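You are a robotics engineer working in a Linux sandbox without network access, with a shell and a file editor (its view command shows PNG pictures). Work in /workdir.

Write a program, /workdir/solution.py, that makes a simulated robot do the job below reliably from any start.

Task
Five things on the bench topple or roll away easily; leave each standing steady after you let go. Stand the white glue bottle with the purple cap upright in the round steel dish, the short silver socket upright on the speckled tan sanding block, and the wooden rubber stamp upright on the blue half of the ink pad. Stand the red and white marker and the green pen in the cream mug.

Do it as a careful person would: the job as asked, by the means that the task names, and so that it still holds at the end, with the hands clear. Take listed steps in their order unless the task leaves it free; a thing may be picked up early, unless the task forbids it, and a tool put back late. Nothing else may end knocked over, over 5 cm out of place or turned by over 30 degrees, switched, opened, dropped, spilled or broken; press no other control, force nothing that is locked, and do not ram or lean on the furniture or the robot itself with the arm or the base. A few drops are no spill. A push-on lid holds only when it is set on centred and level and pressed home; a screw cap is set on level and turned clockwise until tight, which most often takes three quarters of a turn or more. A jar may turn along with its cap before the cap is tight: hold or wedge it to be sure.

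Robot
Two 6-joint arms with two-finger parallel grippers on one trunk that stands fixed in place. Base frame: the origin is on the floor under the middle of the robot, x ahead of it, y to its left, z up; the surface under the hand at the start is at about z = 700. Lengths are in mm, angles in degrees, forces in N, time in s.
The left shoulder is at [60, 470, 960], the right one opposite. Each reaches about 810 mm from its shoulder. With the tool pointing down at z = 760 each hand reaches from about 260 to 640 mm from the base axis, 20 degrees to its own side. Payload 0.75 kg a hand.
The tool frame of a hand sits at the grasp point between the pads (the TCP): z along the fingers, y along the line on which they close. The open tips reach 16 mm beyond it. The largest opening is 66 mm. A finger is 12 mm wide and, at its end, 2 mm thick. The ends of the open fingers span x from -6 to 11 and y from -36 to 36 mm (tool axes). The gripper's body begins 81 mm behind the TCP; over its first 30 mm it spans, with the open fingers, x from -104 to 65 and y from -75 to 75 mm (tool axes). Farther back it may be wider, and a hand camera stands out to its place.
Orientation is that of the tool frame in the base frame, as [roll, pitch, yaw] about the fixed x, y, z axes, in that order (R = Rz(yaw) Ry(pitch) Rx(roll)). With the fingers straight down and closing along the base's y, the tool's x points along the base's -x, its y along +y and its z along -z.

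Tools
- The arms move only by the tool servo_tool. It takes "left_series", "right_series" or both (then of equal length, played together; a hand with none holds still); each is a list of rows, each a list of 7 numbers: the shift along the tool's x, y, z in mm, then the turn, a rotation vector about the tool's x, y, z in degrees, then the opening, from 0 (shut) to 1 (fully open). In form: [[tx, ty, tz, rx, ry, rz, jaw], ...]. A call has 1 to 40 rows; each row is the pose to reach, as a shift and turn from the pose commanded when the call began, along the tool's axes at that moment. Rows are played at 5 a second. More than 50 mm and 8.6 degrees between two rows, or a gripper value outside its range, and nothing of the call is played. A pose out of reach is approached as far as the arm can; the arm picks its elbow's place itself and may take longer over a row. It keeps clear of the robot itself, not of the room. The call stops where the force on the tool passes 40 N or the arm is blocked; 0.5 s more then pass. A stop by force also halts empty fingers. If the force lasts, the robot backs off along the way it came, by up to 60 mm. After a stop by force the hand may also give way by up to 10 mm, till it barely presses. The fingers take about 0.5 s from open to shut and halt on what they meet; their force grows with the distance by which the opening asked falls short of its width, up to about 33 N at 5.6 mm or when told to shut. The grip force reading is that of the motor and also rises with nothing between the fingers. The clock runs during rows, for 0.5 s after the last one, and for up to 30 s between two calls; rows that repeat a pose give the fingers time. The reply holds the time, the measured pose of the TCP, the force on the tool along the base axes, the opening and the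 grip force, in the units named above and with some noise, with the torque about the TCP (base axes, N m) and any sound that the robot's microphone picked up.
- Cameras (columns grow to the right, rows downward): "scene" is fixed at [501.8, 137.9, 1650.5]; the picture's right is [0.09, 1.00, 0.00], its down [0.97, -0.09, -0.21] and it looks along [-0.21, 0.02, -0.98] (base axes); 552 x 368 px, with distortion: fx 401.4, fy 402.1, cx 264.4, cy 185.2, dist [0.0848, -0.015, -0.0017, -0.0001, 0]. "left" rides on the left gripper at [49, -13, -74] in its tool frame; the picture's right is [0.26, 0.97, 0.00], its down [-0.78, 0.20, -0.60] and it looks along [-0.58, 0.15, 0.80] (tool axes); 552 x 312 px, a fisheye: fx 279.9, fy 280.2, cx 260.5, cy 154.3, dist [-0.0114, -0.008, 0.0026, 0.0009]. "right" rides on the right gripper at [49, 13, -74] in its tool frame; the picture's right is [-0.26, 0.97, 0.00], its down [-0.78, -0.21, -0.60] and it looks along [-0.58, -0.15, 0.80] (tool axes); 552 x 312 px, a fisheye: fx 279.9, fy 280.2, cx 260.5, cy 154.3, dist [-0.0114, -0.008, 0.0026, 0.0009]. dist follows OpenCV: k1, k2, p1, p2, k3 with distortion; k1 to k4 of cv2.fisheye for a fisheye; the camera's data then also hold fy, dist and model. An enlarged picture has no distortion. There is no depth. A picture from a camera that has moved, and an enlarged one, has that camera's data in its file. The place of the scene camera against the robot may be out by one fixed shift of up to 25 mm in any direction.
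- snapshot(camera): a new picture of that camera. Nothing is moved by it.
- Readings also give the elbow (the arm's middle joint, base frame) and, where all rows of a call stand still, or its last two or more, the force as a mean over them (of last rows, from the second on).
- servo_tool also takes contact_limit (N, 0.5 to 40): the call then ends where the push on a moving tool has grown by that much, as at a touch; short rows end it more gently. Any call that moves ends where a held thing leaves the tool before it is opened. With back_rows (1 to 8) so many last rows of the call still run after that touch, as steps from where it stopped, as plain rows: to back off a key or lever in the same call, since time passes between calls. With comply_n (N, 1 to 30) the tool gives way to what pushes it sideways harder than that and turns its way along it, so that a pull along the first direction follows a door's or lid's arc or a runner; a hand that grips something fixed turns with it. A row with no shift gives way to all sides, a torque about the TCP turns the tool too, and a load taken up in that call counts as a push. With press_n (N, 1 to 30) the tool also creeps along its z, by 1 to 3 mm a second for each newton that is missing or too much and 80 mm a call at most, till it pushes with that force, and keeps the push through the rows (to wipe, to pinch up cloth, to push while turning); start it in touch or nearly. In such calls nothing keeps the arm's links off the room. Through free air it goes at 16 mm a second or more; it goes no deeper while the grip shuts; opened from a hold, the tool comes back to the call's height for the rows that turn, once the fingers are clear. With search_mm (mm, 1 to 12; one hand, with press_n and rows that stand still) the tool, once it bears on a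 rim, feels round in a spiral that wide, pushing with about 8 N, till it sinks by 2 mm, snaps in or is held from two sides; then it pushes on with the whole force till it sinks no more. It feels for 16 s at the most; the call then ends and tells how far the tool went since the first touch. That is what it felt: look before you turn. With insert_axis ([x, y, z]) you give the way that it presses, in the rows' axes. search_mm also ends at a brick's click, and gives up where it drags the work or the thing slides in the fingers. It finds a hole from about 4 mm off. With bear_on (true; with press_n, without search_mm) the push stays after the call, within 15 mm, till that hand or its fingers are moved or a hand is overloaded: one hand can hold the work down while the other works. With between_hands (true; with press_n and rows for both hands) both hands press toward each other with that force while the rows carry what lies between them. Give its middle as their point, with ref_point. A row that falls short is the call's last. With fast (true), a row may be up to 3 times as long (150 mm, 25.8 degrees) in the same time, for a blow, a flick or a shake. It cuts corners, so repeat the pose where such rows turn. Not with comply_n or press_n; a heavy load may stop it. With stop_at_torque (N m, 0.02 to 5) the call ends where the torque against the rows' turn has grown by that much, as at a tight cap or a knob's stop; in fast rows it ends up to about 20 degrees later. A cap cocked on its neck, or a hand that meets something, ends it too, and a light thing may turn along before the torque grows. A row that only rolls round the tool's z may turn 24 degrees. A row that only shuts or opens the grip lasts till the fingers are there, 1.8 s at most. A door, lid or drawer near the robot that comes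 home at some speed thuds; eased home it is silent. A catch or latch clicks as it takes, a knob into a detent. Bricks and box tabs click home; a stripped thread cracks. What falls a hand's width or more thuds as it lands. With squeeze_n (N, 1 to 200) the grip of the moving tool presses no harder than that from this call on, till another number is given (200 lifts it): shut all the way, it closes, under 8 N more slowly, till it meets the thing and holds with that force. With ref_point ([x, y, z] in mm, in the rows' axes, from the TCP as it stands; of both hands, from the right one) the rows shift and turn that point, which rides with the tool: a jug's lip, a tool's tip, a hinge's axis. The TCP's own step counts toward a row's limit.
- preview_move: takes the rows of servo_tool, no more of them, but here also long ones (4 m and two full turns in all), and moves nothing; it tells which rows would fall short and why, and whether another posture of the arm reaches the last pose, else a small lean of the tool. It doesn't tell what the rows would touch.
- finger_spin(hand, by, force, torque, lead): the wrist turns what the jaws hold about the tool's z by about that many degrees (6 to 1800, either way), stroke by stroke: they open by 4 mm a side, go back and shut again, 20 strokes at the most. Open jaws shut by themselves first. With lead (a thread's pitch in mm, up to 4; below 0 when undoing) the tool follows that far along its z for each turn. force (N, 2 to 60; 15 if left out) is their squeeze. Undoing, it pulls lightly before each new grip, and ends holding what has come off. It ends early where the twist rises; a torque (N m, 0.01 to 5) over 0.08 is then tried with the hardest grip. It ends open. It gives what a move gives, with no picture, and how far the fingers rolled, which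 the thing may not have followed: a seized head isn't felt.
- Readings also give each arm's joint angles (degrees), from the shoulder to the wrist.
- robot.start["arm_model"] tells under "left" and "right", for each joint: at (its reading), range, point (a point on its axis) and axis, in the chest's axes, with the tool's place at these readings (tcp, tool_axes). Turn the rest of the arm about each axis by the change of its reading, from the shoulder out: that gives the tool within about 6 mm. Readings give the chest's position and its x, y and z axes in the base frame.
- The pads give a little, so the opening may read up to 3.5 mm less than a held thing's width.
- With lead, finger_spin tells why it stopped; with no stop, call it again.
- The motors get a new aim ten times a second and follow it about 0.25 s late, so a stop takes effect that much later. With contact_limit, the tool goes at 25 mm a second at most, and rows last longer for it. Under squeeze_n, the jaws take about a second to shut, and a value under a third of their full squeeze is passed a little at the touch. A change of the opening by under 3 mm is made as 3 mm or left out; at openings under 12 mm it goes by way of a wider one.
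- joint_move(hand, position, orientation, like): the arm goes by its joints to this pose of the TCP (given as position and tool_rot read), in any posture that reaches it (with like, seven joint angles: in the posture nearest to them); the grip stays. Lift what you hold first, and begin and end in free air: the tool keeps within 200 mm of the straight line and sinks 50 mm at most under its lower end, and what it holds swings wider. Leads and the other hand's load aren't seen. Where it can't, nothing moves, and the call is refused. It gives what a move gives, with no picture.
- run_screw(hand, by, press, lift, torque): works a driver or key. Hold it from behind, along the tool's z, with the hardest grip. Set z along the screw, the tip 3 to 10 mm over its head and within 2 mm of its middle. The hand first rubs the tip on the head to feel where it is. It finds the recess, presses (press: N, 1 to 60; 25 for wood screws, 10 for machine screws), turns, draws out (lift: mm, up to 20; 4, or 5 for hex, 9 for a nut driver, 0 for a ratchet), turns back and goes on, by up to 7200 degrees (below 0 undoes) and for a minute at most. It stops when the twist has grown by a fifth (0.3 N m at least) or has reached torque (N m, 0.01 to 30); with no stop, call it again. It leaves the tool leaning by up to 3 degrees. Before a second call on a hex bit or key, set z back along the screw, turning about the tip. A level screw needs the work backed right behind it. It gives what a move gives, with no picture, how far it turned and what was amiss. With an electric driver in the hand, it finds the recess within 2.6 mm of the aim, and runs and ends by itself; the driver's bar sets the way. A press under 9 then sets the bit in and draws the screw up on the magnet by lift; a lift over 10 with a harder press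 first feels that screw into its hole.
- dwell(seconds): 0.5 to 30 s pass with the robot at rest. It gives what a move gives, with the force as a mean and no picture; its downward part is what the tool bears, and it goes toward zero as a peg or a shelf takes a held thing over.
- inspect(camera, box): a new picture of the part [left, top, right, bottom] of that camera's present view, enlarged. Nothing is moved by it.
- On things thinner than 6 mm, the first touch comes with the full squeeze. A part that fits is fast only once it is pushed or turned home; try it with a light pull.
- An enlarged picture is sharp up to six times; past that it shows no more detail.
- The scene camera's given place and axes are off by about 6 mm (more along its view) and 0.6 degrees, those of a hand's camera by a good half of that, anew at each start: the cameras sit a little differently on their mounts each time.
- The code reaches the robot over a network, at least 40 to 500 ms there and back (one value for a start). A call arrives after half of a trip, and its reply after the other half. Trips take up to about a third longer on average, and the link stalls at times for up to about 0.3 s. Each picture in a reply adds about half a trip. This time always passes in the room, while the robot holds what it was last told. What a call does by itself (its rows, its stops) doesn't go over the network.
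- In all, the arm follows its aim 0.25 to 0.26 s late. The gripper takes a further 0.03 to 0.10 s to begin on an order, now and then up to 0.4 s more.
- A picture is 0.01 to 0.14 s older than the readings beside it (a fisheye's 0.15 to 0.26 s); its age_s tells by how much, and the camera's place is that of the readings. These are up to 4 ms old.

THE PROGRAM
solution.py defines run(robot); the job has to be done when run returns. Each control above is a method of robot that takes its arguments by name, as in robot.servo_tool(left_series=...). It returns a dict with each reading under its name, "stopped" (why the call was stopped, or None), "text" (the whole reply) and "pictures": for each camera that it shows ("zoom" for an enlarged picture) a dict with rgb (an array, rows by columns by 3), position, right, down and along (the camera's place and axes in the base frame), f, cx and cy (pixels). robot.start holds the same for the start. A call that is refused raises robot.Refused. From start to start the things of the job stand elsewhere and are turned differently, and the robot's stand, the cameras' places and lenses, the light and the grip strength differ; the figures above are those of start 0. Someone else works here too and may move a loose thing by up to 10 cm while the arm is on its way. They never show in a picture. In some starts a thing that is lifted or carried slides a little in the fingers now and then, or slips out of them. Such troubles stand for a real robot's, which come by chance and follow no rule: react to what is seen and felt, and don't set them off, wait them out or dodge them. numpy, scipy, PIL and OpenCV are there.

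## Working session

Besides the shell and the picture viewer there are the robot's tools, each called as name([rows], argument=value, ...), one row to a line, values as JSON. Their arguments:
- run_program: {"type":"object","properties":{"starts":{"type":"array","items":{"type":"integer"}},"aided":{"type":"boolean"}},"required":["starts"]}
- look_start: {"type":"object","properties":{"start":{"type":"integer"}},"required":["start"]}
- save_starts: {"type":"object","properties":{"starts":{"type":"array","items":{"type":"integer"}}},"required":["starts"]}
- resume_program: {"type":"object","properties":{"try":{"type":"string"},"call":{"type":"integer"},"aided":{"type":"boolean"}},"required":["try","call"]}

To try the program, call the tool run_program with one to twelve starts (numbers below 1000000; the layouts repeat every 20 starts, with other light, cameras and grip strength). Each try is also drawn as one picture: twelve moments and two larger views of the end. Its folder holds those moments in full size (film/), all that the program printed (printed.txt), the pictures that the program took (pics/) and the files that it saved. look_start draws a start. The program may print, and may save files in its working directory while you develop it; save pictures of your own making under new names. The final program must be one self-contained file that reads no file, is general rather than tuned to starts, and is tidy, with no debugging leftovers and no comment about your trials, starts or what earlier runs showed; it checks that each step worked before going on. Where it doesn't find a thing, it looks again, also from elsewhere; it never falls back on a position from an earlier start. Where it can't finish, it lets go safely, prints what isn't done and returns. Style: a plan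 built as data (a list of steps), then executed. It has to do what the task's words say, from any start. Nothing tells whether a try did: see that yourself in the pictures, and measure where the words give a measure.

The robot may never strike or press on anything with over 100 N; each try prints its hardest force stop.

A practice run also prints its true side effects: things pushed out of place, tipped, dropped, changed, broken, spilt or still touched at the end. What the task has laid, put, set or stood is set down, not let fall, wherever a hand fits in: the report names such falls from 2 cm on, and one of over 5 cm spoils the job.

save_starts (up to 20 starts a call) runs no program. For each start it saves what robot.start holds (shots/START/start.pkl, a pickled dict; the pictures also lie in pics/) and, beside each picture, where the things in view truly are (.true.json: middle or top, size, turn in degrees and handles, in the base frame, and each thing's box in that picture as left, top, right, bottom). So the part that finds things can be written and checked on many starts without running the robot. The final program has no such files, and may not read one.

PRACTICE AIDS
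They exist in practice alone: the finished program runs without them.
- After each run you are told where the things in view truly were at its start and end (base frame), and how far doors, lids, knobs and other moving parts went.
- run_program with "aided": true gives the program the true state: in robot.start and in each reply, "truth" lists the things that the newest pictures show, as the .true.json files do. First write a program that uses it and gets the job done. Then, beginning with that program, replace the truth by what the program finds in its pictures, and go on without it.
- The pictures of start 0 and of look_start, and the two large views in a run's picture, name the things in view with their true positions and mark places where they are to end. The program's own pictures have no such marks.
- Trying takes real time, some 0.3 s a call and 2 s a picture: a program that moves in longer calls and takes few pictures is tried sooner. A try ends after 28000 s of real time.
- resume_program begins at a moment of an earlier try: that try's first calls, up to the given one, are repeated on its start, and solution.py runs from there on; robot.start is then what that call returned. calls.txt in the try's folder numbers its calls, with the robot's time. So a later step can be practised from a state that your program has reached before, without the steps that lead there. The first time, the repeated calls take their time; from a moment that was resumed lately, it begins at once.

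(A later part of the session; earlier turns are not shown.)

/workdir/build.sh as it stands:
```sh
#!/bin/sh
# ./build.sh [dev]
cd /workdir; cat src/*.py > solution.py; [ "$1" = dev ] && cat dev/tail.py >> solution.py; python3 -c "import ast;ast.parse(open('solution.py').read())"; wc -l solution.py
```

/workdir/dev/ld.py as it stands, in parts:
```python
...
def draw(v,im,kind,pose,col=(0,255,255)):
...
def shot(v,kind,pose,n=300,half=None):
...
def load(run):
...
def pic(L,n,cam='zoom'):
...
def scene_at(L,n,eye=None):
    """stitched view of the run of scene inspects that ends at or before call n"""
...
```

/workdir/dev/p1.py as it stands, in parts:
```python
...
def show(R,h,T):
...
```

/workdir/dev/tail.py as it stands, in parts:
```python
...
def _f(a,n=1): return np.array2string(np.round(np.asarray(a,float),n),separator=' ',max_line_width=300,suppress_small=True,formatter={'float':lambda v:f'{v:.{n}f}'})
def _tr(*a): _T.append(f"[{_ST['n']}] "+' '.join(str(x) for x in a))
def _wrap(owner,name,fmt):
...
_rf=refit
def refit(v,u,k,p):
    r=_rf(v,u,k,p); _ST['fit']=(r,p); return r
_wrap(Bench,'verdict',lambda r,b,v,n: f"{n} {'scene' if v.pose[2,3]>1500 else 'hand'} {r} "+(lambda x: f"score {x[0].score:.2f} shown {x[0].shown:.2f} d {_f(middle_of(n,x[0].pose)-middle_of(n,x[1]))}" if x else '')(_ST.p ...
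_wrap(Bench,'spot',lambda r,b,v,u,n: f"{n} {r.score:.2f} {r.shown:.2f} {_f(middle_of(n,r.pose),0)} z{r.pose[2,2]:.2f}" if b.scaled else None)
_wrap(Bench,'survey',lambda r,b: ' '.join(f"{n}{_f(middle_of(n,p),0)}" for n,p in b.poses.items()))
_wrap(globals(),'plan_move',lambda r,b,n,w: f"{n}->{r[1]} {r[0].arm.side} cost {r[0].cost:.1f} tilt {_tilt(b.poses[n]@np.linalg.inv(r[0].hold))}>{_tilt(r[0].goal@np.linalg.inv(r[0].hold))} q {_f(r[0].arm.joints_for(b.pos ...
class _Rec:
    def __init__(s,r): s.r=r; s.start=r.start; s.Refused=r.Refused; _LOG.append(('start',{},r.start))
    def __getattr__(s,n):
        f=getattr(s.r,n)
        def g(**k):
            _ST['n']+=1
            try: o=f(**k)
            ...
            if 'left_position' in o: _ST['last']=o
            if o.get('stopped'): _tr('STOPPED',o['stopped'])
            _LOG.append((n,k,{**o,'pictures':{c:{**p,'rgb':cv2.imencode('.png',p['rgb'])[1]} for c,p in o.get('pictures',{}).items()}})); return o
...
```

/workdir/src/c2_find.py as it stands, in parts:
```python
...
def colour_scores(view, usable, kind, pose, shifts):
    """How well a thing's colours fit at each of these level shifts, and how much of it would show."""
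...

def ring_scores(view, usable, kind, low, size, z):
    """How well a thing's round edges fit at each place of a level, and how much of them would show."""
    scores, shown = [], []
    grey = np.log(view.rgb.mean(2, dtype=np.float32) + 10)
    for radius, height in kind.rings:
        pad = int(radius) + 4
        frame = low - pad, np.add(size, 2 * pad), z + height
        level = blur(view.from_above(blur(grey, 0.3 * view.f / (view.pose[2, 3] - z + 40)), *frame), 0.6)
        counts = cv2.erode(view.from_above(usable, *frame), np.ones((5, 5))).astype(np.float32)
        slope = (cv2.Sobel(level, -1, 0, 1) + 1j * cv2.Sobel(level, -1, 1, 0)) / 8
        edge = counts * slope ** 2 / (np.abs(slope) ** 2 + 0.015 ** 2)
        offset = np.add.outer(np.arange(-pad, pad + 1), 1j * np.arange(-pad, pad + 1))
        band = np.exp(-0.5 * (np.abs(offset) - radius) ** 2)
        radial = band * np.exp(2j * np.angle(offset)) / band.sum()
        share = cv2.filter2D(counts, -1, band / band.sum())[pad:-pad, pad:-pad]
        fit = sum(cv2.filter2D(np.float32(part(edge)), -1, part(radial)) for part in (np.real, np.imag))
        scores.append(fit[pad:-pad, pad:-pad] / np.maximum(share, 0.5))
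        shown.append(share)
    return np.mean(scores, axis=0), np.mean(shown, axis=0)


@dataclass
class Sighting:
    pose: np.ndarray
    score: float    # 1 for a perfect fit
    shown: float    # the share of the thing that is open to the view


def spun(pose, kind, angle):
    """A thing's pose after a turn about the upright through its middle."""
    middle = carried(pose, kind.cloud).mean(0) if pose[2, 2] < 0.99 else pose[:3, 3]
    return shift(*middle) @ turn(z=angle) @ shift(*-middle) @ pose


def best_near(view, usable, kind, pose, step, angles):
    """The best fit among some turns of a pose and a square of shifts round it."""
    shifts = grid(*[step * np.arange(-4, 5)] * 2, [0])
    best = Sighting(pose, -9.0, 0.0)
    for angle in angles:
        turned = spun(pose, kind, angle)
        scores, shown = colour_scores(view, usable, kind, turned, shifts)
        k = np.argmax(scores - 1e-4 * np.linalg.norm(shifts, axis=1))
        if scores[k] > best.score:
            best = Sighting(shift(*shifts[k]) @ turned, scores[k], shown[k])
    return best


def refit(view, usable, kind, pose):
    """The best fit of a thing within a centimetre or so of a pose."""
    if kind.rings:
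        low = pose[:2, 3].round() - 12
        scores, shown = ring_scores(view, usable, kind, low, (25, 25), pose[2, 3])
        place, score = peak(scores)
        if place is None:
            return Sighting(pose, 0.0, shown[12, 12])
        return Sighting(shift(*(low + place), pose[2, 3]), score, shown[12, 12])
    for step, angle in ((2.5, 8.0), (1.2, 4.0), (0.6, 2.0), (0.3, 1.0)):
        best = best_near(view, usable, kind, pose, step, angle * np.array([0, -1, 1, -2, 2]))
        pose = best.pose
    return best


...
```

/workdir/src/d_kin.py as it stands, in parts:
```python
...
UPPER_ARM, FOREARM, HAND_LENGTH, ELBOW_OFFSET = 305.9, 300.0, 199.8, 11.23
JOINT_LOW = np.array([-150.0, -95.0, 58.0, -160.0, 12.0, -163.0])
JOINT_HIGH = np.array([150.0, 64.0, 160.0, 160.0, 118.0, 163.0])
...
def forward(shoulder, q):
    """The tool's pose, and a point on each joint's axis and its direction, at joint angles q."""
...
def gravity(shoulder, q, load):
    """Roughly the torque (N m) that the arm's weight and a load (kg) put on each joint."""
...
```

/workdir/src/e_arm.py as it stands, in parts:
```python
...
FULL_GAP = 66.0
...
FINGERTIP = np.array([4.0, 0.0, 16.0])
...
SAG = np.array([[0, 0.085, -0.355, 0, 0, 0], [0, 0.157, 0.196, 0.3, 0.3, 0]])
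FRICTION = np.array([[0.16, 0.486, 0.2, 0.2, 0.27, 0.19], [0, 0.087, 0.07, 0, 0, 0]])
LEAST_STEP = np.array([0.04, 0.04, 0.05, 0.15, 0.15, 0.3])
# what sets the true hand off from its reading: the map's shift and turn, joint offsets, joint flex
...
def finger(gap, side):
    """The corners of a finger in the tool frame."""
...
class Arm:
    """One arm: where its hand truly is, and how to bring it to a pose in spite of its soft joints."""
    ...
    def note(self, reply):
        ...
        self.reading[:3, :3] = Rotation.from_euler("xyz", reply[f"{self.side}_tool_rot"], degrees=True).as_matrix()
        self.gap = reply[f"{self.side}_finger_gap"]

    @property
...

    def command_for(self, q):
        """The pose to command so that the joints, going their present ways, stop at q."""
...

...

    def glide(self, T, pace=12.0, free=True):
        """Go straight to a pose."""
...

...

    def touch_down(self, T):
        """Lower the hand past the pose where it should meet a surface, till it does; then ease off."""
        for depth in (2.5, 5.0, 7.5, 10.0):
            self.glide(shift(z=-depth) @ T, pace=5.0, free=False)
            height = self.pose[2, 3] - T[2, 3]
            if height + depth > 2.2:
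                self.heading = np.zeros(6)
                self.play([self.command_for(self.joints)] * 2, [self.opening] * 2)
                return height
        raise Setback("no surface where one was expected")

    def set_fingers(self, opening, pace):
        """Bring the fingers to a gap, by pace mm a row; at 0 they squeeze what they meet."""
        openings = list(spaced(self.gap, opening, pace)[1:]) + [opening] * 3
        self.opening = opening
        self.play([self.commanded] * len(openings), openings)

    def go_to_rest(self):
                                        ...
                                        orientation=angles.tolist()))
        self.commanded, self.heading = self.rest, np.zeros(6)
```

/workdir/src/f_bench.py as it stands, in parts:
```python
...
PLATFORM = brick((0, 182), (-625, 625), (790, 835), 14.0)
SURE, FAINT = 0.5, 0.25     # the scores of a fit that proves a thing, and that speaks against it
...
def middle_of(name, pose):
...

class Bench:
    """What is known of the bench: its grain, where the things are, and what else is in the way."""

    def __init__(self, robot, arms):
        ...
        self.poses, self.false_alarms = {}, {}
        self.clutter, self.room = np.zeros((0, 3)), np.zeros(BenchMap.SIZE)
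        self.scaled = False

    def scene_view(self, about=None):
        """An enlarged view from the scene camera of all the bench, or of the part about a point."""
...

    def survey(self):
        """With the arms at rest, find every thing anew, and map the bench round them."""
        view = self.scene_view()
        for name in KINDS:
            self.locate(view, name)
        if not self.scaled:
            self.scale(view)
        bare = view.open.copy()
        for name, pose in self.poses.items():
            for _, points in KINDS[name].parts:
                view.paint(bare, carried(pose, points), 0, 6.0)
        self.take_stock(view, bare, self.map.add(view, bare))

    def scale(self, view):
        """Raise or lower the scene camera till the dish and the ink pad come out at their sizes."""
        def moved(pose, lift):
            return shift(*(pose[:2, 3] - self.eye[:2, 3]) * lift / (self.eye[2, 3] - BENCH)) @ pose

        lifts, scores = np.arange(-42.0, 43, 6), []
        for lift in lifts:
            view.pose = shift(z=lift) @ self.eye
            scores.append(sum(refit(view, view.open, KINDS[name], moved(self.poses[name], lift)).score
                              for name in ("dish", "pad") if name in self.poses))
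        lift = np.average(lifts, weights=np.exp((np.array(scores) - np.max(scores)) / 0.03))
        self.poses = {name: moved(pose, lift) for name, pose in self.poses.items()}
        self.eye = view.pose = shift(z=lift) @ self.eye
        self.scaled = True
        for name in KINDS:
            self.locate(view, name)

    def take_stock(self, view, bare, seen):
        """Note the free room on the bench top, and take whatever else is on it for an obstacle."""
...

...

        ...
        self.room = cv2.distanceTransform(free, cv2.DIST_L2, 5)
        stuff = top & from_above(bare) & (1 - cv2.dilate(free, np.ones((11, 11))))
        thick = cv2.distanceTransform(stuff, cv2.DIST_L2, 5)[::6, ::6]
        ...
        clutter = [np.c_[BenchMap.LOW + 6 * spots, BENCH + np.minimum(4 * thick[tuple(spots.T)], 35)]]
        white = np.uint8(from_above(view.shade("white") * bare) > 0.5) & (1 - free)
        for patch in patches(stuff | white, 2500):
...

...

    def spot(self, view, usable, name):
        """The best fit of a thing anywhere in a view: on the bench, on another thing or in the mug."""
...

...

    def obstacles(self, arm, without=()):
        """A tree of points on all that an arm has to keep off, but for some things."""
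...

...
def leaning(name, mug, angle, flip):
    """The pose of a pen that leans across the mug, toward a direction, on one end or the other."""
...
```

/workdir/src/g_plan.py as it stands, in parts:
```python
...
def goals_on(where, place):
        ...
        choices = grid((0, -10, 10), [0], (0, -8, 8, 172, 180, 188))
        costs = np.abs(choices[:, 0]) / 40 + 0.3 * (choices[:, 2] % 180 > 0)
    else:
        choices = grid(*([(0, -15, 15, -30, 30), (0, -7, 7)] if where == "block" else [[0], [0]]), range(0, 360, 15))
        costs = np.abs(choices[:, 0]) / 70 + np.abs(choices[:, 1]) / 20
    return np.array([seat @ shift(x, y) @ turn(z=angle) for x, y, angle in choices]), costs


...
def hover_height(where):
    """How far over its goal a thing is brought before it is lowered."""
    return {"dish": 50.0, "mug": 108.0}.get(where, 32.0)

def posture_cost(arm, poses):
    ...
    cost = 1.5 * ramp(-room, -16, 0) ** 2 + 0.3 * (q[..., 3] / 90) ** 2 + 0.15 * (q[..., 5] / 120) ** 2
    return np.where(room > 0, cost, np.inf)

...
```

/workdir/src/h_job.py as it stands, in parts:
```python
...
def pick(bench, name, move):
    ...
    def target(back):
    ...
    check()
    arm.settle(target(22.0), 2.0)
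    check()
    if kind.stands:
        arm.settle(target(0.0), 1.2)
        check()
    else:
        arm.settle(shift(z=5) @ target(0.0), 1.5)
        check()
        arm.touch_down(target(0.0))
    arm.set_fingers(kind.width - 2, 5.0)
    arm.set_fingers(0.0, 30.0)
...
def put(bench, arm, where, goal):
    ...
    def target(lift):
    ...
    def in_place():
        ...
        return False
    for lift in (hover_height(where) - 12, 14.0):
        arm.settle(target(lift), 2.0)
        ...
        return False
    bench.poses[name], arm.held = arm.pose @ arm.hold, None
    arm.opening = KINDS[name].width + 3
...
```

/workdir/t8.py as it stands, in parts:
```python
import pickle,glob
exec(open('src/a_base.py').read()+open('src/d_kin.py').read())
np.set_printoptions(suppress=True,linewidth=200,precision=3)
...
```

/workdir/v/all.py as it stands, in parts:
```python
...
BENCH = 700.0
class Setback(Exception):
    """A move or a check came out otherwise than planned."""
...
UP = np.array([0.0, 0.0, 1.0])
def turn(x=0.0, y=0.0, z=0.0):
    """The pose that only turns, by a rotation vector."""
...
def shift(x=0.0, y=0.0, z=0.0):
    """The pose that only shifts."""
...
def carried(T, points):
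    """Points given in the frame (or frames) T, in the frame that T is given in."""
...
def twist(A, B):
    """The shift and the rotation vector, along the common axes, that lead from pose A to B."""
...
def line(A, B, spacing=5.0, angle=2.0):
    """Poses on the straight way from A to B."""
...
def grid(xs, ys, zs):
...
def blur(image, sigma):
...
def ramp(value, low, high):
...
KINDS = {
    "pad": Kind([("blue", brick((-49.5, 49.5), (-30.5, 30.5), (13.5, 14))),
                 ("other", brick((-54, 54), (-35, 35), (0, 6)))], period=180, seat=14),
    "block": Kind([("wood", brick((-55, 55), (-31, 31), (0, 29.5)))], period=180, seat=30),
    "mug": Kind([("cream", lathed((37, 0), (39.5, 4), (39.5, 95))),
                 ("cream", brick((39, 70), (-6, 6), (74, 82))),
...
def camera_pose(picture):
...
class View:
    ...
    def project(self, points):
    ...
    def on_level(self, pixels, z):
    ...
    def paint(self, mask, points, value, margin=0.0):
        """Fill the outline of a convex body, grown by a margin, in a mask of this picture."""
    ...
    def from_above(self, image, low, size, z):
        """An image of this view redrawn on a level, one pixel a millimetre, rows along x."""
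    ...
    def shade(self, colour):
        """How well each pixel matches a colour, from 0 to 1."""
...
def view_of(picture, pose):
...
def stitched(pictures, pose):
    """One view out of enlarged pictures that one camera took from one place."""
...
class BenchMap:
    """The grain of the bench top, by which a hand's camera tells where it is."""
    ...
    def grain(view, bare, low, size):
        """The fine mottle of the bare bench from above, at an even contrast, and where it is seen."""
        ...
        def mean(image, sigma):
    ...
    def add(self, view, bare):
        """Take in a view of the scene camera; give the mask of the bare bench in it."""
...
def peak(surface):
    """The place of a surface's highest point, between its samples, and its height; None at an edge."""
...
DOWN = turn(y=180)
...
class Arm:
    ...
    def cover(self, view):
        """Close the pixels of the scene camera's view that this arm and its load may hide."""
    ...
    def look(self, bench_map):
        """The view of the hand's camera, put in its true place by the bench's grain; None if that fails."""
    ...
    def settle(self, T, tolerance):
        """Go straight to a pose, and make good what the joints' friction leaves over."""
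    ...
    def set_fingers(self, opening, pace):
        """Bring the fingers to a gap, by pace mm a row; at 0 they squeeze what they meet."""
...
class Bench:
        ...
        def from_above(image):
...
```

View /workdir/v/m.png

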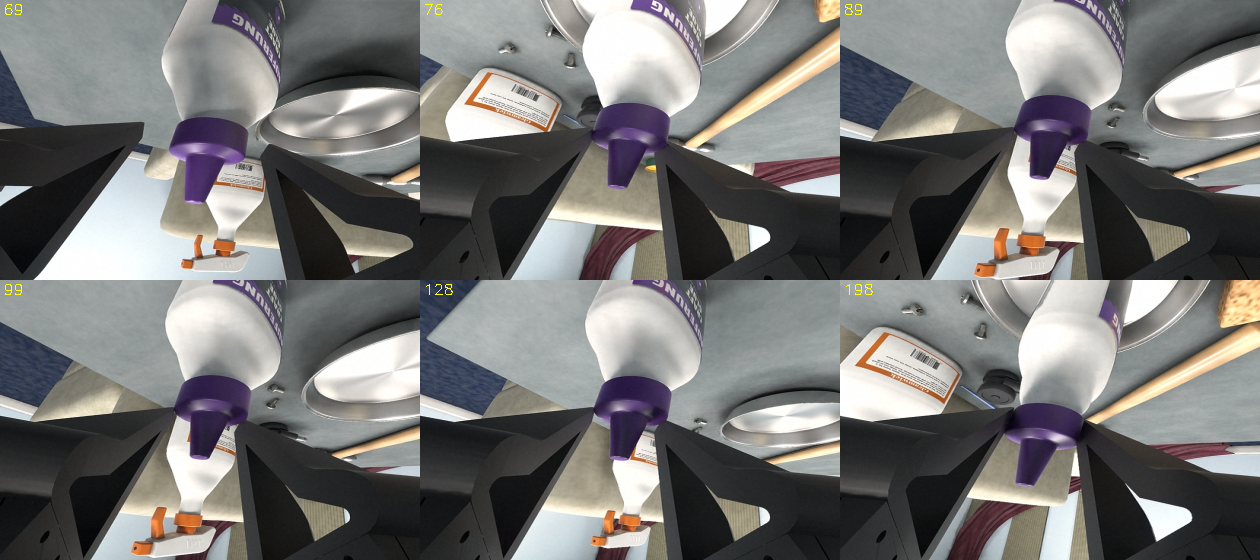

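```bash
cd /workdir; cp -r src v/src_006; python3 - <<'EOF'
import re
def sub(f,a,b,n=1):
    s=open(f).read(); assert s.count(a)>=1,(f,a); open(f,'w').write(s.replace(a,b) if n==0 else s.replace(a,b,n))
def between(f,a,b,new):
    s=open(f).read(); i=s.index(a); j=s.index(b,i) if b else len(s); open(f,'w').write(s[:i]+new+s[j:])
f='src/c2_find.py'
between(f,'def ring_scores','@dataclass','''def ring_scores(view, usable, kind, low, size, z):
    """How well a thing's round edges fit at each place of a level, and how much of them would show."""
    scores, shown = [], []
    red, green, blue = np.moveaxis(np.log(view.rgb + np.float32(10)), 2, 0)
    tones = blur(np.dstack([green, 1.5 * (red - blue)]), 0.3 * view.f / (view.pose[2, 3] - z + 40))
    for radius, height in kind.rings:
        pad = int(radius) + 4
        frame = low - pad, np.add(size, 2 * pad), z + height
        level = blur(view.from_above(tones, *frame), 0.6)
        counts = cv2.erode(view.from_above(usable, *frame), np.ones((5, 5))).astype(np.float32)
        slope = (cv2.Sobel(level, -1, 0, 1) + 1j * cv2.Sobel(level, -1, 1, 0)) / 8
        edge = counts * (slope ** 2).sum(2) / ((np.abs(slope) ** 2).sum(2) + 0.015 ** 2)
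        offset = np.add.outer(np.arange(-pad, pad + 1), 1j * np.arange(-pad, pad + 1))
        band = np.exp(-0.5 * (np.abs(offset) - radius) ** 2)
        radial = band * np.exp(2j * np.angle(offset)) / band.sum()
        share = cv2.filter2D(counts, -1, band / band.sum())[pad:-pad, pad:-pad]
        fit = sum(cv2.filter2D(np.float32(part(edge)), -1, part(radial)) for part in (np.real, np.imag))
        scores.append(fit[pad:-pad, pad:-pad] / np.maximum(share, 0.5))
        shown.append(share)
    return np.mean(scores, axis=0), np.mean(shown, axis=0)


''')
between(f,'@dataclass',None,'''@dataclass
class Sighting:
    pose: np.ndarray
    score: float    # 1 for a perfect fit of which at least half is shown
    shown: float    # the share of the thing that is open to the view


NOTHING = Sighting(np.eye(4), 0.0, 1.0)


def best_of(fits):
    return max(fits, key=lambda fit: fit.score, default=NOTHING)


def best_near(view, usable, kind, pose, step, angles=(0,), hinge=None):
    """The best fit among some turns of a pose about a hinge's z, and a square of shifts across that."""
    if hinge is None:
        hinge = shift(*carried(pose, kind.cloud).mean(0) if pose[2, 2] < 0.99 else pose[:3, 3])
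    shifts = grid(*[step * np.arange(-4, 5)] * 2, [0]) @ hinge[:3, :3].T
    fits = []
    for angle in angles:
        turned = hinge @ turn(z=angle) @ np.linalg.inv(hinge) @ pose
        scores, shown = colour_scores(view, usable, kind, turned, shifts)
        k = np.argmax(scores - 1e-4 * np.linalg.norm(shifts, axis=1))
        fits.append(Sighting(shift(*shifts[k]) @ turned, scores[k], shown[k]))
    return best_of(fits)


def refit(view, usable, kind, pose, hinge=None):
    """The best fit of a thing within a centimetre or so of a pose."""
    if kind.rings:
        low = pose[:2, 3].round() - 12
        scores, shown = ring_scores(view, usable, kind, low, (25, 25), pose[2, 3])
        place, score = peak(scores)
        if place is None:
            return Sighting(pose, min(scores[12, 12], 0.1), shown[12, 12])
        return Sighting(shift(*(low + place), pose[2, 3]), score, shown[tuple(place.astype(int))])
    for step, angle in ((2.5, 8.0), (1.2, 4.0), (0.6, 2.0), (0.3, 1.0)):
        best = best_near(view, usable, kind, pose, step, angle * np.array([0, -1, 1, -2, 2]), hinge)
        pose = best.pose
    return best


def summits(surface, spacing, least):
    """The places of a surface's eight highest peaks."""
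    tops = np.argwhere((surface == cv2.dilate(surface, np.ones((spacing, spacing)))) & (surface > least))
    return sorted(tops, key=lambda top: -surface[tuple(top)])[:8]


def search(view, usable, kind):
    """The best few fits of a thing anywhere in a view, resting in any way on the bench."""
    if kind.rings:
        scores, _ = ring_scores(view, usable, kind, BenchMap.LOW, BenchMap.SIZE, BENCH)
        return [Sighting(shift(*BenchMap.LOW + top, BENCH), scores[tuple(top)], 1.0) for top in summits(scores, 25, 0.2)]
    colour, points = kind.parts[0]
    small = cv2.resize(view.shade(colour) * usable, None, fx=0.25, fy=0.25, interpolation=cv2.INTER_AREA)
    sigma = np.sort(np.ptp(points, axis=0))[1] * 0.08 * view.f / (view.pose[2, 3] - BENCH)
    rough = []
    for top in summits(blur(small, sigma) - 0.7 * blur(small, 2 * sigma), 9, 0.08):
        for rest in kind.rests:
            middle = carried(rest, points).mean(0)
            spot = view.on_level(top[::-1] * 4.0 + 1.5, BENCH + middle[2])
            if (spot[:2] > BenchMap.LOW).all() and (spot[:2] < BenchMap.LOW + BenchMap.SIZE).all():
                rough.append(best_of(
                    best_near(view, usable, kind, shift(*spot) @ turn(z=angle) @ shift(*-middle) @ rest, 4.0)
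                    for angle in np.arange(0, kind.period if rest[2, 2] > 0.99 else 360, 20)))
    return sorted(rough, key=lambda fit: -fit.score)[:5]


''')
sub('src/d_kin.py','-95.0, 58.0','-95.0, 46.0')
f='src/e_arm.py'
sub(f,'''LEAST_STEP =''','''SOFTNESS = np.array([0.25, 0.36, 0.21])    # of the first three joints, in degrees per N m
STRETCHED = 68.0    # below this elbow angle, shoulder and elbow friction together read as nearly 40 N
LEAST_STEP =''')
sub(f,'''        self.gap = reply[f"{self.side}_finger_gap"]
''','''        self.gap, self.force = reply[f"{self.side}_finger_gap"], reply[f"{self.side}_ft_force"]
''')
between(f,'    def command_for','    def glide','''    def command_for(self, q, heading):
        """The pose to command so that the joints, each going its way or slack, stop at q."""
        torque = self.torque(q)
        lag = (SAG[0] + SAG[1] * torque - heading * (FRICTION[0] + FRICTION[1] * np.abs(torque))
               + self.trim[heading.astype(int), range(6)])
        return forward(self.shoulder, q - lag)[0]

    def command_after_stop(self):
        """The pose that the motors pull toward, told by the force that they read."""
        q = self.joints
        _, points, axes = forward(self.shoulder, q)
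        felt = np.cross(axes[:3], points[3] - points[:3]) @ self.force / 1000
        lag = SAG[0] + SAG[1] * gravity(self.shoulder, q, 0.0) + np.r_[SOFTNESS * felt - (0, 0.25, 0.1), 0, 0, 0]
        return forward(self.shoulder, q - lag)[0]

    def play(self, commands, openings):
        """Send tool poses and finger gaps as rows; a stop or a lost load is a setback."""
        for first in range(0, len(commands), 40):
            moves = np.linalg.inv(self.commanded) @ np.array(commands[first:first + 40])
            rows = np.c_[moves[:, :3, 3], Rotation.from_matrix(moves[:, :3, :3]).as_rotvec(degrees=True),
                         np.clip(openings[first:first + 40], 0, FULL_GAP) / FULL_GAP]
            reply = self.robot.servo_tool(**{f"{self.side}_series": rows.tolist()})
            self.note(reply)
            trouble = reply["stopped"] or next((key for key in reply if "out of reach" in key), None)
            self.commanded = self.command_after_stop() if trouble else self.commanded @ moves[-1]
            if self.held and self.gap < 0.5 * KINDS[self.held].width:
                trouble, self.held = f"the {self.held} slipped out of the fingers", None
            if trouble and (self.held or "left the tool" not in trouble):
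                raise Setback(trouble.split(";")[0])

    def stairs(self, start, end):
        """Commands that move shoulder and elbow by turns, the lifting one first, with the other slack."""
        first, second = (1, 2) if self.heading[1] < 0 else (2, 1)
        stops = np.linspace(start, end, int(abs(end[1] - start[1]) / 1.2) + 2)
        for before, after in zip(stops, stops[1:]):
            for q, slack in ((np.where(np.arange(6) == second, before, after), second), (after, first)):
                yield from [self.command_for(q, self.heading * (np.arange(6) != slack))] * 2

    def follow(self, path, pace, free=True):
        """Go along joint angles, by at most pace mm a row. A move through free air teaches the friction."""
        q = self.joints
        path = np.vstack([q, path])
        steps = np.maximum(np.linalg.norm(np.diff(forward(self.shoulder, path)[0][:, :3, 3], axis=0), axis=1),
                           np.abs(np.diff(path, axis=0)).sum(1) * 3.5)
        gone = np.r_[0, np.cumsum(steps)]
        phase = np.linspace(0, 1, int(1.6 * gone[-1] / pace) + 3)[1:]
        marks = gone[-1] * (phase - 0.6 * np.sin(2 * np.pi * phase) / (2 * np.pi))
        commands = [self.commanded]
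        for aim in np.array([np.interp(marks, gone, angles) for angles in path.T]).T:
            moves = np.abs(aim - q) > LEAST_STEP
            self.heading = np.where(moves, np.sign(aim - q), self.heading)
            by_turns = aim[2] < STRETCHED and self.heading[1] * self.heading[2] < 0
            for command in self.stairs(q, aim) if by_turns else [self.command_for(aim, self.heading)]:
                commands += list(line(commands[-1], command, 45.0, 8.0)[1:])
            q = np.where(moves, aim, q)
        commands = commands[1:] + commands[-1:] * 2
        self.play(commands, [self.opening] * len(commands))
        if free:
            miss = np.clip(self.joints - path[-1], -0.6, 0.6)
            self.trim += 0.35 * miss
            self.trim[self.heading.astype(int), range(6)] += 0.45 * miss
            self.trim = self.trim.clip(-1.2, 1.2)

''')
between(f,'    def touch_down','    def set_fingers','''    def touch_down(self, T):
        """Lower the hand by small steps, to a little past a pose, till it meets a surface; then ease off."""
        free_lag = None
        for lift in np.arange(self.pose[2, 3] - T[2, 3] - 3.5, -11, -3.5):
            self.glide(shift(z=lift) @ T, pace=7.0, free=False)
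            lag = self.pose[2, 3] - T[2, 3] - lift
            if free_lag is None or lag < free_lag:
                free_lag = min(lag, 2.0)
            if lag > free_lag + 3.0:
                self.heading = np.zeros(6)
                self.play([self.command_for(self.joints, self.heading)] * 2, [self.opening] * 2)
                return lift + lag
        raise Setback("no surface where one was expected")

''')
sub(f,'''        self.commanded, self.heading = self.rest, np.zeros(6)
''','''        self.commanded, self.heading, self.trim = self.rest, np.zeros(6), self.trim.clip(-0.2, 0.2)
''')
EOF
cat > t26.py <<'EOF'
exec(open('dev/ld.py').read())
L=load('006_start0')
class R: start=L[0][2]
a=Arm(R,'left'); a.lens=shift(0,3.2,-3)@a.mount
def handview(n,gap):
    p=pic(L,n); tool=camera_pose(p)@np.linalg.inv(a.mount); v=view_of(p,tool@a.lens)
    for s in(-1,1): v.paint(v.open,carried(tool,finger(gap,s)),0,2.0)
    return v,tool
ims=[]
for name,ns,gap,tilt,yaws in (('bottle',(76,89,198),29,34,None),('stamp',(369,373),27.4,14,None),('marker',(635,641),15.6,38,0),('pen',(677,684),9.9,25,0)):
  k=KINDS[name]
  for n in ns:
    v,tool=handview(n,gap)
    if k.stands:
        depth=13 if name=='stamp' else 7.5
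        grip=carried(tool,(FINGERTIP-depth*UP)[None])[0]; poses=[shift(*grip)@turn(z=y)@shift(z=-k.grips[0]) for y in range(0,180,15)]
    else:
        poses=[tool@shift(4,0,16-k.width/2)@turn(y=s*t)@turn(y=e)@shift(z=-g) for g in k.grips for e in(90,-90) for s in(1,-1) for t in (tilt,)]
    base=best_of(best_near(v,v.open,k,p,0.3) for p in poses)
    hinge=tool@shift(4,0,10)@turn(x=90); t=time.time()
    f=refit(v,v.open,k,base.pose,hinge); d=twist(base.pose,f.pose)
    g=lambda P: min(carried(P,np.outer(k.grips,UP)),key=lambda p:np.linalg.norm(p-tool[:3,3]))
    print(name,n,round(base.score,2),round(f.score,2),round(f.shown,2),'grip moved',g(f.pose)-g(base.pose),'foot',d[:3],'rot',np.linalg.norm(d[3:]).round(),round(time.time()-t,1))
    im=v.rgb[:,:,::-1].copy(); draw(v,im,k,base.pose,(255,0,0)); draw(v,im,k,f.pose); ims.append(cv2.resize(im,(480,320),interpolation=cv2.INTER_AREA))
cv2.imwrite('v/m.png',np.vstack([np.hstack(ims[i:i+3]) for i in(0,3,6)]))
v=scene_at(L,263); v.pose=shift(z=16.4)@v.pose; v0=scene_at(L,9); v0.pose=v.pose
f=refit(v,v.open,KINDS['socket'],shift(617,180,730)); print(f.pose[:3,3],f.score,f.shown)
for w in(v0,v):
  for n in('socket','dish'): print(n,[(f.pose[:2,3].round().tolist(),round(float(f.score),2)) for f in search(w,w.open,KINDS[n])][:5])
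EOF
python3 t26.py
```

```text
bottle 76 0.33 0.78 0.89 grip moved [-0.38  0.9  -8.35] foot [-5.3   6.25 -8.16] rot 3.0 0.1
bottle 89 0.19 0.72 0.97 grip moved [ -1.89   3.18 -13.43] foot [-35.07  40.24  -4.22] rot 21.0 0.1
bottle 198 0.56 0.69 0.83 grip moved [ 3.22 -2.4  -1.37] foot [-19.82  15.03   1.67] rot 12.0 0.1
stamp 369 0.72 0.8 0.74 grip moved [-1.32  2.48  3.88] foot [ 0.09 -0.33  3.96] rot 3.0 0.1
stamp 373 0.74 0.84 0.75 grip moved [-1.46  2.84  2.89] foot [ 0.42 -0.9   3.03] rot 4.0 0.1
marker 635 0.57 0.65 0.7 grip moved [-4.06 -4.13  1.19] foot [2.48 2.41 2.7 ] rot 20.0 0.1
marker 641 0.53 0.62 0.71 grip moved [-4.23 -4.29  1.44] foot [2.39 2.21 2.81] rot 20.0 0.1
pen 677 0.53 0.69 0.62 grip moved [-0.88 -5.02 -0.16] foot [-0.17 -1.07  0.35] rot 2.0 0.1
pen 684 0.49 0.61 0.62 grip moved [-0.86 -4.32 -1.03] foot [-0.09 -0.38 -0.53] rot 2.0 0.1
[616.74 179.87 730.  ] 0.9060689 1.0
socket [([399.0, 188.0], 0.92), ([556.0, -343.0], 0.7), ([359.0, -63.0], 0.66), ([132.0, 382.0], 0.63), ([552.0, 176.0], 0.54)]
dish [([563.0, 14.0], 0.83), ([606.0, -230.0], 0.39), ([603.0, -262.0], 0.38), ([605.0, -413.0], 0.32), ([716.0, 159.0], 0.32)]
socket [([620.0, 181.0], 0.93), ([574.0, -4.0], 0.71), ([556.0, -343.0], 0.7), ([132.0, 382.0], 0.63), ([552.0, 176.0], 0.57)]
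dish [([563.0, 14.0], 0.85), ([597.0, -231.0], 0.4), ([603.0, -262.0], 0.37), ([716.0, 159.0], 0.33), ([605.0, -413.0], 0.32)]
```

View /workdir/v/m.png

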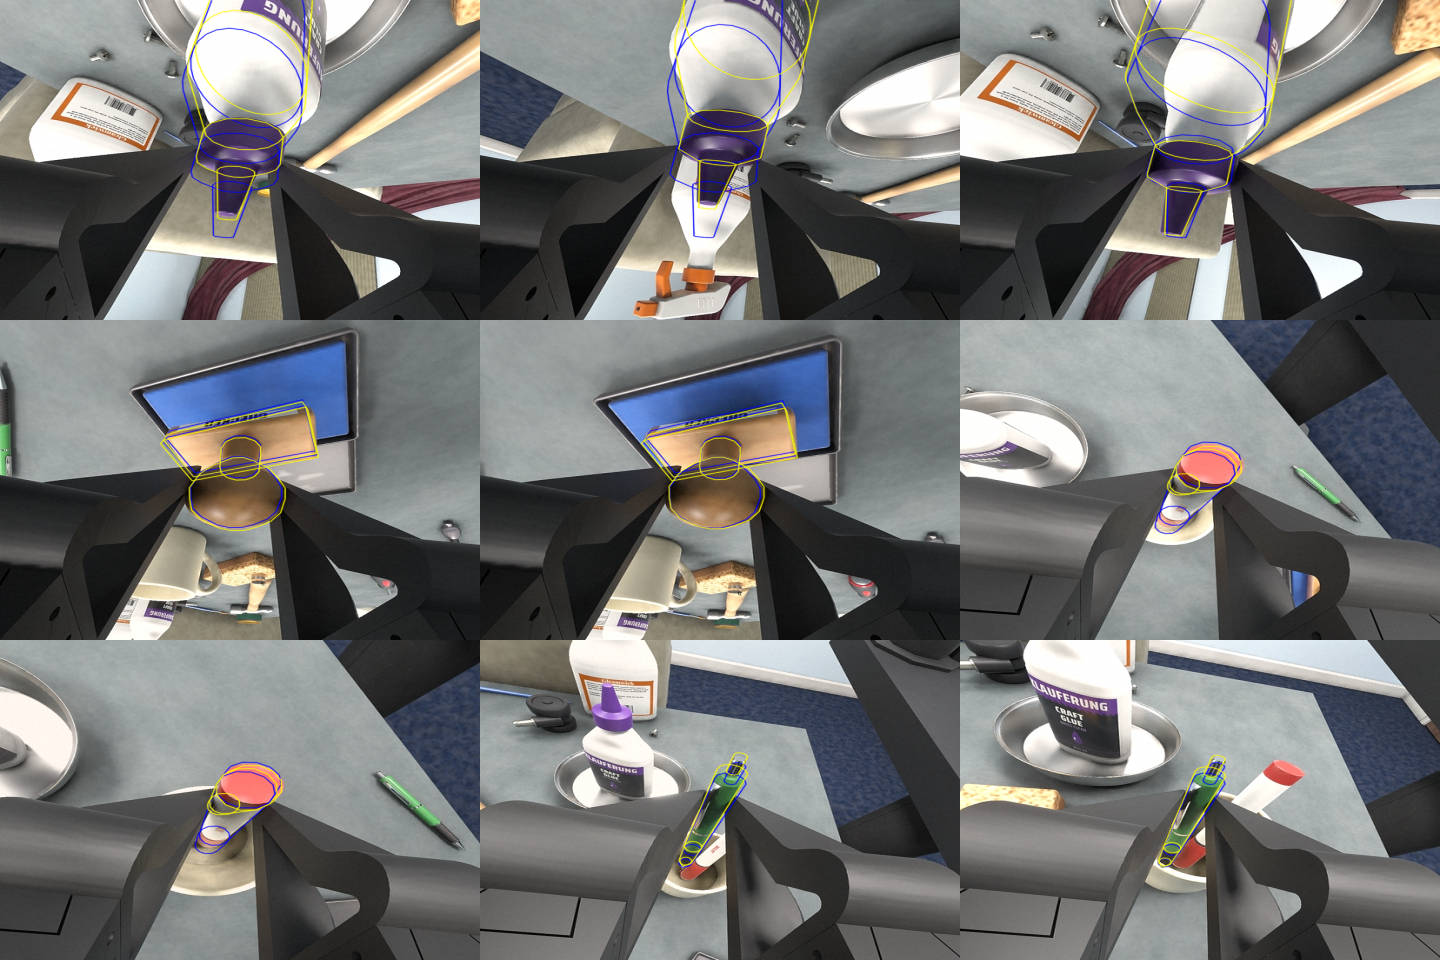

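```bash
cd /workdir; cat > dev/ed.py <<'EOF'
def sub(f,a,b,n=1):
    s=open(f).read(); assert s.count(a)>=1,(f,a); open(f,'w').write(s.replace(a,b) if n==0 else s.replace(a,b,n))
def between(f,a,b,new):
    s=open(f).read(); i=s.index(a); j=s.index(b,i) if b else len(s); open(f,'w').write(s[:i]+new+s[j:])
EOF
python3 - <<'EOF'
exec(open('dev/ed.py').read())
f='src/f_bench.py'
sub(f,'''        self.scaled = False
''','''        self.beyond = np.zeros(BenchMap.SIZE, np.uint8)     # what is seen to lie off the bench top
        self.first_view, self.first_poses = None, {}
''')
between(f,'    def survey','    def scale','''    def survey(self):
        """With the arms at rest, find every thing anew, and map the bench round them."""
        view = self.scene_view()
        if self.first_view is None:
            self.outline(view)
            for name in KINDS:
                self.locate(view, name)
            self.scale(view)
        top = self.outline(view)
        for name in KINDS:
            self.locate(view, name)
        if self.first_view is None:
            self.first_view, self.first_poses = view, dict(self.poses)
        bare = view.open.copy()
        for name, pose in self.poses.items():
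            for _, points in KINDS[name].parts:
                view.paint(bare, carried(pose, points), 0, 6.0)
        self.take_stock(view, top, bare)

    def outline(self, view):
        """The mask of the bench top on the map; note what lies off it."""
        seen = np.uint8(BenchMap.grain(view, view.open, BenchMap.LOW, BenchMap.SIZE)[1])
        plain = (patches(seen, 1500) or [np.ones_like(seen)])[0]
        top = cv2.fillConvexPoly(np.zeros_like(seen), cv2.convexHull(cv2.findNonZero(plain)), 1)
        self.beyond = on_map(view, cv2.erode(view.open, np.ones((41, 41)))) > cv2.dilate(top, np.ones((61, 61)))
        return top

''')
sub(f,'''        self.scaled = True
        for name in KINDS:
            self.locate(view, name)
''','')
between(f,'    def take_stock','        self.room =','''    def take_stock(self, view, top, bare):
        """Note the free room on the bench top, and take whatever else is on it for an obstacle."""
        free = top & sum(patches(self.map.add(view, bare), 1500))
''')
sub(f,'from_above(bare)','on_map(view, bare)')
sub(f,'from_above(view.shade("white") * bare)','on_map(view, view.shade("white") * bare)')
sub(f,'''class Bench:''','''def on_map(view, image):
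    return view.from_above(image, BenchMap.LOW, BenchMap.SIZE, BENCH)


def patches(mask, least):
    """The connected parts of a mask that have more than some area, the largest first."""
    count, labels, stats, _ = cv2.connectedComponentsWithStats(cv2.morphologyEx(mask, cv2.MORPH_OPEN, np.ones((7, 7))))
    areas = stats[:, cv2.CC_STAT_AREA]
    return [np.uint8(labels == k) for k in sorted(range(1, count), key=lambda k: -areas[k]) if areas[k] > least]


class Bench:''')
between(f,'    def spot','    def obstacles','''    def seated(self, view, name, pose):
        """A pose seen as if on the bench, raised along the line of sight onto what lies under it."""
        kind = KINDS[name]
        key = carried(pose, kind.parts[0][1]).mean(0)
        for support in ("dish", "block", "pad") if kind.grips else ():
            if support in self.poses:
                raised = shift(*view.on_level(view.project(key), key[2] + KINDS[support].seat) - key) @ pose
                outline = cv2.convexHull(np.float32(carried(self.poses[support], KINDS[support].cloud)[:, :2]))
                if cv2.pointPolygonTest(outline, middle_of(name, raised)[:2], False) > 0:
                    return raised
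        return pose

    def is_look_alike(self, name, fit):
        """Whether a fit lies off the bench, or on something that was there while the thing was elsewhere."""
        middle = middle_of(name, fit.pose)
        if self.beyond[tuple(np.clip(middle[:2] - BenchMap.LOW, 0, BenchMap.SIZE - 1).astype(int))]:
            return True
        if name not in self.first_poses or np.linalg.norm(middle - middle_of(name, self.first_poses[name])) < 45:
            return False
        return refit(self.first_view, self.first_view.open, KINDS[name], fit.pose).score > 0.75 * fit.score

    def spot(self, view, usable, name):
        """The best fit of a thing anywhere in a view: on the bench, on another thing or in the mug."""
        kind = KINDS[name]
        fits = [refit(view, usable, kind, self.seated(view, name, fit.pose)) for fit in search(view, usable, kind)]
        fits = [Sighting(fit.pose, fit.score * min(1, 0.55 + fit.shown / 2), fit.shown) for fit in fits
                if fit.score > FAINT and not self.is_look_alike(name, fit)]
        if not kind.stands and "mug" in self.poses:
            fit = best_of(best_near(view, usable, kind, leaning(name, self.poses["mug"], angle, flip), 1.5)
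                          for angle in range(0, 360, 8) for flip in (False, True))
            fits.append(Sighting(fit.pose, 1.7 * fit.score, fit.shown))     # the mug shades and crowds it
        return best_of(fits)

    def locate(self, view, name):
        """Renew a thing's pose from a view. One that isn't where it was, and isn't found, is forgotten."""
        usable, near = self.usable(view, name), NOTHING
        if name in self.poses:
            near = refit(view, usable, KINDS[name], self.poses[name])
            if near.score > 0.62 and np.linalg.norm(twist(self.poses[name], near.pose)[:3]) < 8:
                self.poses[name] = near.pose
                return
        far = self.spot(view, usable, name)
        if far.score > max(near.score + 0.03, 0.45):
            self.poses[name] = far.pose
        elif near.score > FAINT + 0.1:
            self.poses[name] = near.pose
        elif near.shown > 0.4:
            self.poses.pop(name, None)

    def verdict(self, view, name):
        """Whether a view shows a thing where it is believed to be; None if it can't tell."""
        kind, pose = KINDS[name], self.poses[name]
        points = carried(pose, kind.parts[0][1])
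        slant = (view.pose[2, 3] - points[:, 2].mean()) / np.linalg.norm(points.mean(0) - view.pose[:3, 3])
        if view.depth(points).min() < 30 or slant < (0.45 if kind.rings else 0.15):
            return None
        fit = refit(view, self.usable(view, name), kind, pose)
        if fit.shown < (0.35 if kind.grips else 0.09):
            return None
        score = fit.score / min(1, 2 * fit.shown)
        away = np.linalg.norm(middle_of(name, fit.pose) - middle_of(name, pose))
        if score < FAINT or (score > SURE and away > (9 if fit.shown > 0.7 else 12)):
            return False
        if fit.shown > 0.8 and score > 0.65 and view.depth(points).mean() < 300:
            self.poses[name] = fit.pose
        return True if score > SURE and (fit.shown > 0.35 or away < 5) else None

    def glance(self, arm, name):
        """Look from a hand, and from above if need be; tell whether a thing is still in its place."""
        view = arm.look(self.map)
        here = view and self.verdict(view, name)
        if here:
            return True
        middle = middle_of(name, self.poses[name])
        above = self.scene_view(middle)
        from_above = self.verdict(above, name)
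        if from_above or np.linalg.norm(self.false_alarms.get(name, 0) - middle) < 5:
            return True
        gone = here is False or from_above is False
        for each in filter(None, (above, view)):
            fit = self.spot(each, self.usable(each, name), name)
            away = np.linalg.norm(middle_of(name, fit.pose) - middle)
            if fit.score > (SURE if gone else 0.65) and away < 140:
                self.poses[name] = fit.pose
                return away < 9
        if gone:
            self.false_alarms[name] = middle
            del self.poses[name]
        return not gone

''')
f='src/g_plan.py'
sub(f,'np.abs(choices[:, 0]) / 40 + 0.3','np.abs(choices[:, 0]) / 20 + 0.3')
sub(f,'costs = np.abs(choices[:, 0]) / 70 + np.abs(choices[:, 1]) / 20','costs = (choices[:, 0] / 20) ** 2 + np.abs(choices[:, 1]) / 12')
sub(f,'''    return np.where(room > 0, cost, np.inf)''','''    return np.where(room > 0, cost + 0.5 * ramp(-q[..., 2], -STRETCHED - 4, -STRETCHED + 12), np.inf)''')
f='src/h_job.py'
sub(f,'arm.settle(target(22.0), 2.0)','arm.settle(target(22.0), 3.0)')
sub(f,'arm.settle(target(0.0), 1.2)','arm.settle(target(0.0), 2.2)')
sub(f,'arm.settle(shift(z=5) @ target(0.0), 1.5)','arm.settle(shift(z=7) @ target(0.0), 2.5)')
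sub(f,'arm.set_fingers(kind.width - 2, 5.0)','arm.set_fingers(max(kind.width - 9, 0), 5.0)')
between(f,'    for lift in (hover_height(where) - 12','    bench.poses[name], arm.held =','''    for lift in (hover_height(where) - 10, 20.0):
        arm.settle(target(lift), 3.0)
        if not in_place():
            arm.glide(shift(z=hover_height(where) - lift) @ arm.pose)
            return False
    if arm.touch_down(target(0.0)) > 19:
        arm.glide(target(hover_height(where)))
        return False
''')
sub('src/g_plan.py','.get(where, 32.0)','.get(where, 40.0)')
sub('src/g_plan.py','"dish": 50.0, "mug": 108.0','"dish": 56.0, "mug": 112.0')
f='dev/tail.py'
sub(f,'if b.scaled else None','if b.first_view else None')
sub(f,'''def refit(v,u,k,p):
    r=_rf(v,u,k,p)''','''def refit(v,u,k,p,*a):
    r=_rf(v,u,k,p,*a)''')
sub(f,'''            if o.get('stopped')''','''            if o.get('truth'):
                for t in o['truth']:
                    c=np.array(t.get('centre',t.get('top',[0,0,0])),float); key=(t['name'],'top' in t); old=_ST.get(key)
                    if old is not None and np.abs(old-c).max()>4 and not any(a.held and a.held[:4] in t['name'] for a in _ARMS): _tr('TRUTH',t['name'],_f(old,0),'->',_f(c,0),'tilt',t.get('tilt'))
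                    if old is None or np.abs(old-c).max()>4: _ST[key]=c
            if o.get('stopped')''')
sub(f,'''class _Rec:''','''_ARMS=[]
_wrap(Arm,'__init__',lambda r,a,*x: _ARMS.append(a))
_wrap(Arm,'look',lambda r,a,m: _LOG[-1][2].update(state=dict(held=a.held,hold=a.hold,pose=a.pose,lens=a.lens,gap=a.gap,side=a.side,poses=dict(_ST['bench'].poses))))
_wrap(Bench,'__init__',lambda r,b,*x: _ST.update(bench=b))
_wrap(Bench,'scale',lambda r,b,v: _LOG[0][2].update(eye=b.eye))
class _Rec:''')
sub(f,"_LOG.append(('start',{},r.start))","_LOG.append(('start',{},dict(r.start)))")
EOF
./build.sh dev
cat > t27.py <<'EOF'
exec(open('dev/ld.py').read())
for run in sys.argv[1:]:
    L=load(run); n=[i for i,l in enumerate(L) if l[0]=='inspect' and l[1]['camera']=='scene']; k=0
    while k+1<len(n) and n[k+1]==n[k]+1: k+=1
    class R: start=L[0][2]
    arms=[Arm(R,h) for h in ('left','right')]; B=Bench(R,arms)
    for a in arms: a.reading=a.rest
    v=stitched([pic(L,i) for i in n[:k+1]],B.eye); v.paint(v.open,PLATFORM-(20,0,0),0)
    for a in arms: a.cover(v)
    B.scene_view=lambda about=None: v
    t=time.time(); B.survey(); o=[]
    for name in KINDS:
        u=B.usable(v,name); kind=KINDS[name]
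        fits=[refit(v,u,kind,B.seated(v,name,f.pose)) for f in search(v,u,kind)]
        sc=[(round(float(f.score*min(1,.55+f.shown/2)),2),np.linalg.norm(middle_of(name,f.pose)-middle_of(name,B.poses.get(name,DOWN)))<30,middle_of(name,f.pose)[:2].round().astype(int).tolist()) for f in fits if not B.is_look_alike(name,f)]
        b=max([s for s in sc if not s[1]],default=(0,0,0))
        o.append(f"{name[:3]} {max([s[0] for s in sc if s[1]],default=0)}/{b[0]}{b[2] if b[0]>.55 else ''}")
    print(run,' '.join(o),round(time.time()-t))
EOF
python3 t27.py 006_start0 005_start{1,4,7,10,13,17}
```

```text
1585 solution.py
006_start0 pad 0.88/0 blo 0.91/0 mug 0.77/0 dis 0.83/0 bot 0.82/0 sta 0.93/0 mar 0.7/0 pen 0.77/0.62[306, 213] soc 0.92/0.41 17
005_start1 pad 0.85/0 blo 0.87/0 mug 0.65/0 dis 0.84/0 bot 0.9/0 sta 0.92/0 mar 0.53/0 pen 0.77/0 soc 0.84/0.42 20
005_start4 pad 0.9/0 blo 0.86/0 mug 0.79/0 dis 0.84/0 bot 0.86/0 sta 0.91/0 mar 0.74/0.35 pen 0.78/0.55 soc 0.83/0 16
005_start7 pad 0.89/0 blo 0.87/0 mug 0.77/0 dis 0.89/0.32 bot 0.87/0 sta 0.95/0 mar 0.8/0.42 pen 0.79/0 soc 0.94/0.41 17
005_start10 pad 0.88/0 blo 0.88/0 mug 0.8/0 dis 0.85/0 bot 0.88/0 sta 0.95/0 mar 0.81/0.31 pen 0.8/0 soc 0.89/0 16
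005_start13 pad 0.91/0 blo 0.84/0 mug 0.68/0 dis 0.87/0 bot 0.91/0 sta 0.93/0 mar 0.76/0.4 pen 0.75/0 soc 0.83/0 16
005_start17 pad 0.88/0 blo 0.87/0 mug 0.8/0 dis 0.81/0 bot 0.85/0 sta 0.93/0 mar 0.49/0 pen 0.73/0.59[268, -67] soc 0.89/0 19
```

```bash
cd /workdir; cat >> t27.py <<'EOF'
    IM=globals().setdefault('IM',[]); IM+=[shot(v,KINDS[n],B.poses[n],260) for n in('marker','pen','socket')]
while len(IM)%6: IM.append(IM[0]*0)
cv2.imwrite('v/m.png',np.vstack([np.hstack(IM[i:i+6]) for i in range(0,len(IM),6)]))
EOF
python3 t27.py 005_start{1,17}
```

```text
005_start1 pad 0.85/0 blo 0.87/0 mug 0.65/0 dis 0.84/0 bot 0.9/0 sta 0.92/0 mar 0.53/0 pen 0.77/0 soc 0.84/0.42 19
005_start17 pad 0.88/0 blo 0.87/0 mug 0.8/0 dis 0.81/0 bot 0.85/0 sta 0.93/0 mar 0.49/0 pen 0.73/0.59[268, -67] soc 0.89/0 19
```

View /workdir/v/m.png

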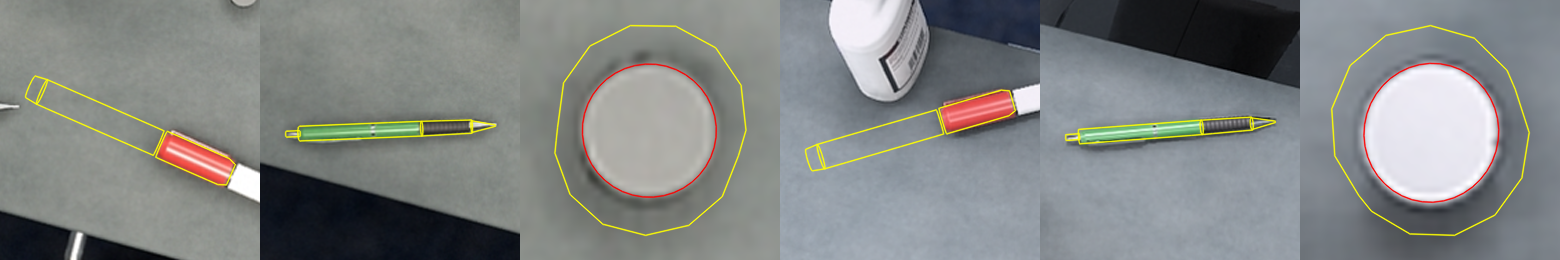

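```bash
cd /workdir; python3 - <<'EOF'
exec(open('dev/ed.py').read())
between('src/c2_find.py','''            if (spot[:2] > BenchMap.LOW)''','''    return sorted(rough''','''            if (spot[:2] > BenchMap.LOW).all() and (spot[:2] < BenchMap.LOW + BenchMap.SIZE).all():
                angles = np.arange(0, kind.period, 20) if rest[2, 2] > 0.99 else np.arange(0, 360, 12)
                fits = [best_near(view, usable, kind, shift(*spot) @ turn(z=angle) @ shift(*-middle) @ rest, 4.0)
                        for angle in angles]
                rough += [best_of(fits[:len(fits) // 2]), best_of(fits[len(fits) // 2:])]
''')
sub('src/c2_find.py','key=lambda fit: -fit.score)[:5]','key=lambda fit: -fit.score)[:7]')
EOF
python3 t27.py 005_start{1,17}; ./build.sh dev
```

```text
005_start1 pad 0.85/0 blo 0.87/0 mug 0.77/0 dis 0.84/0 bot 0.9/0 sta 0.92/0 mar 0.83/0.4 pen 0.77/0.61[269, 327] soc 0.84/0.42 24
005_start17 pad 0.88/0 blo 0.87/0.37 mug 0.8/0 dis 0.81/0 bot 0.85/0 sta 0.93/0 mar 0.75/0.34 pen 0.73/0.61[268, -65] soc 0.89/0 23
1586 solution.py
```

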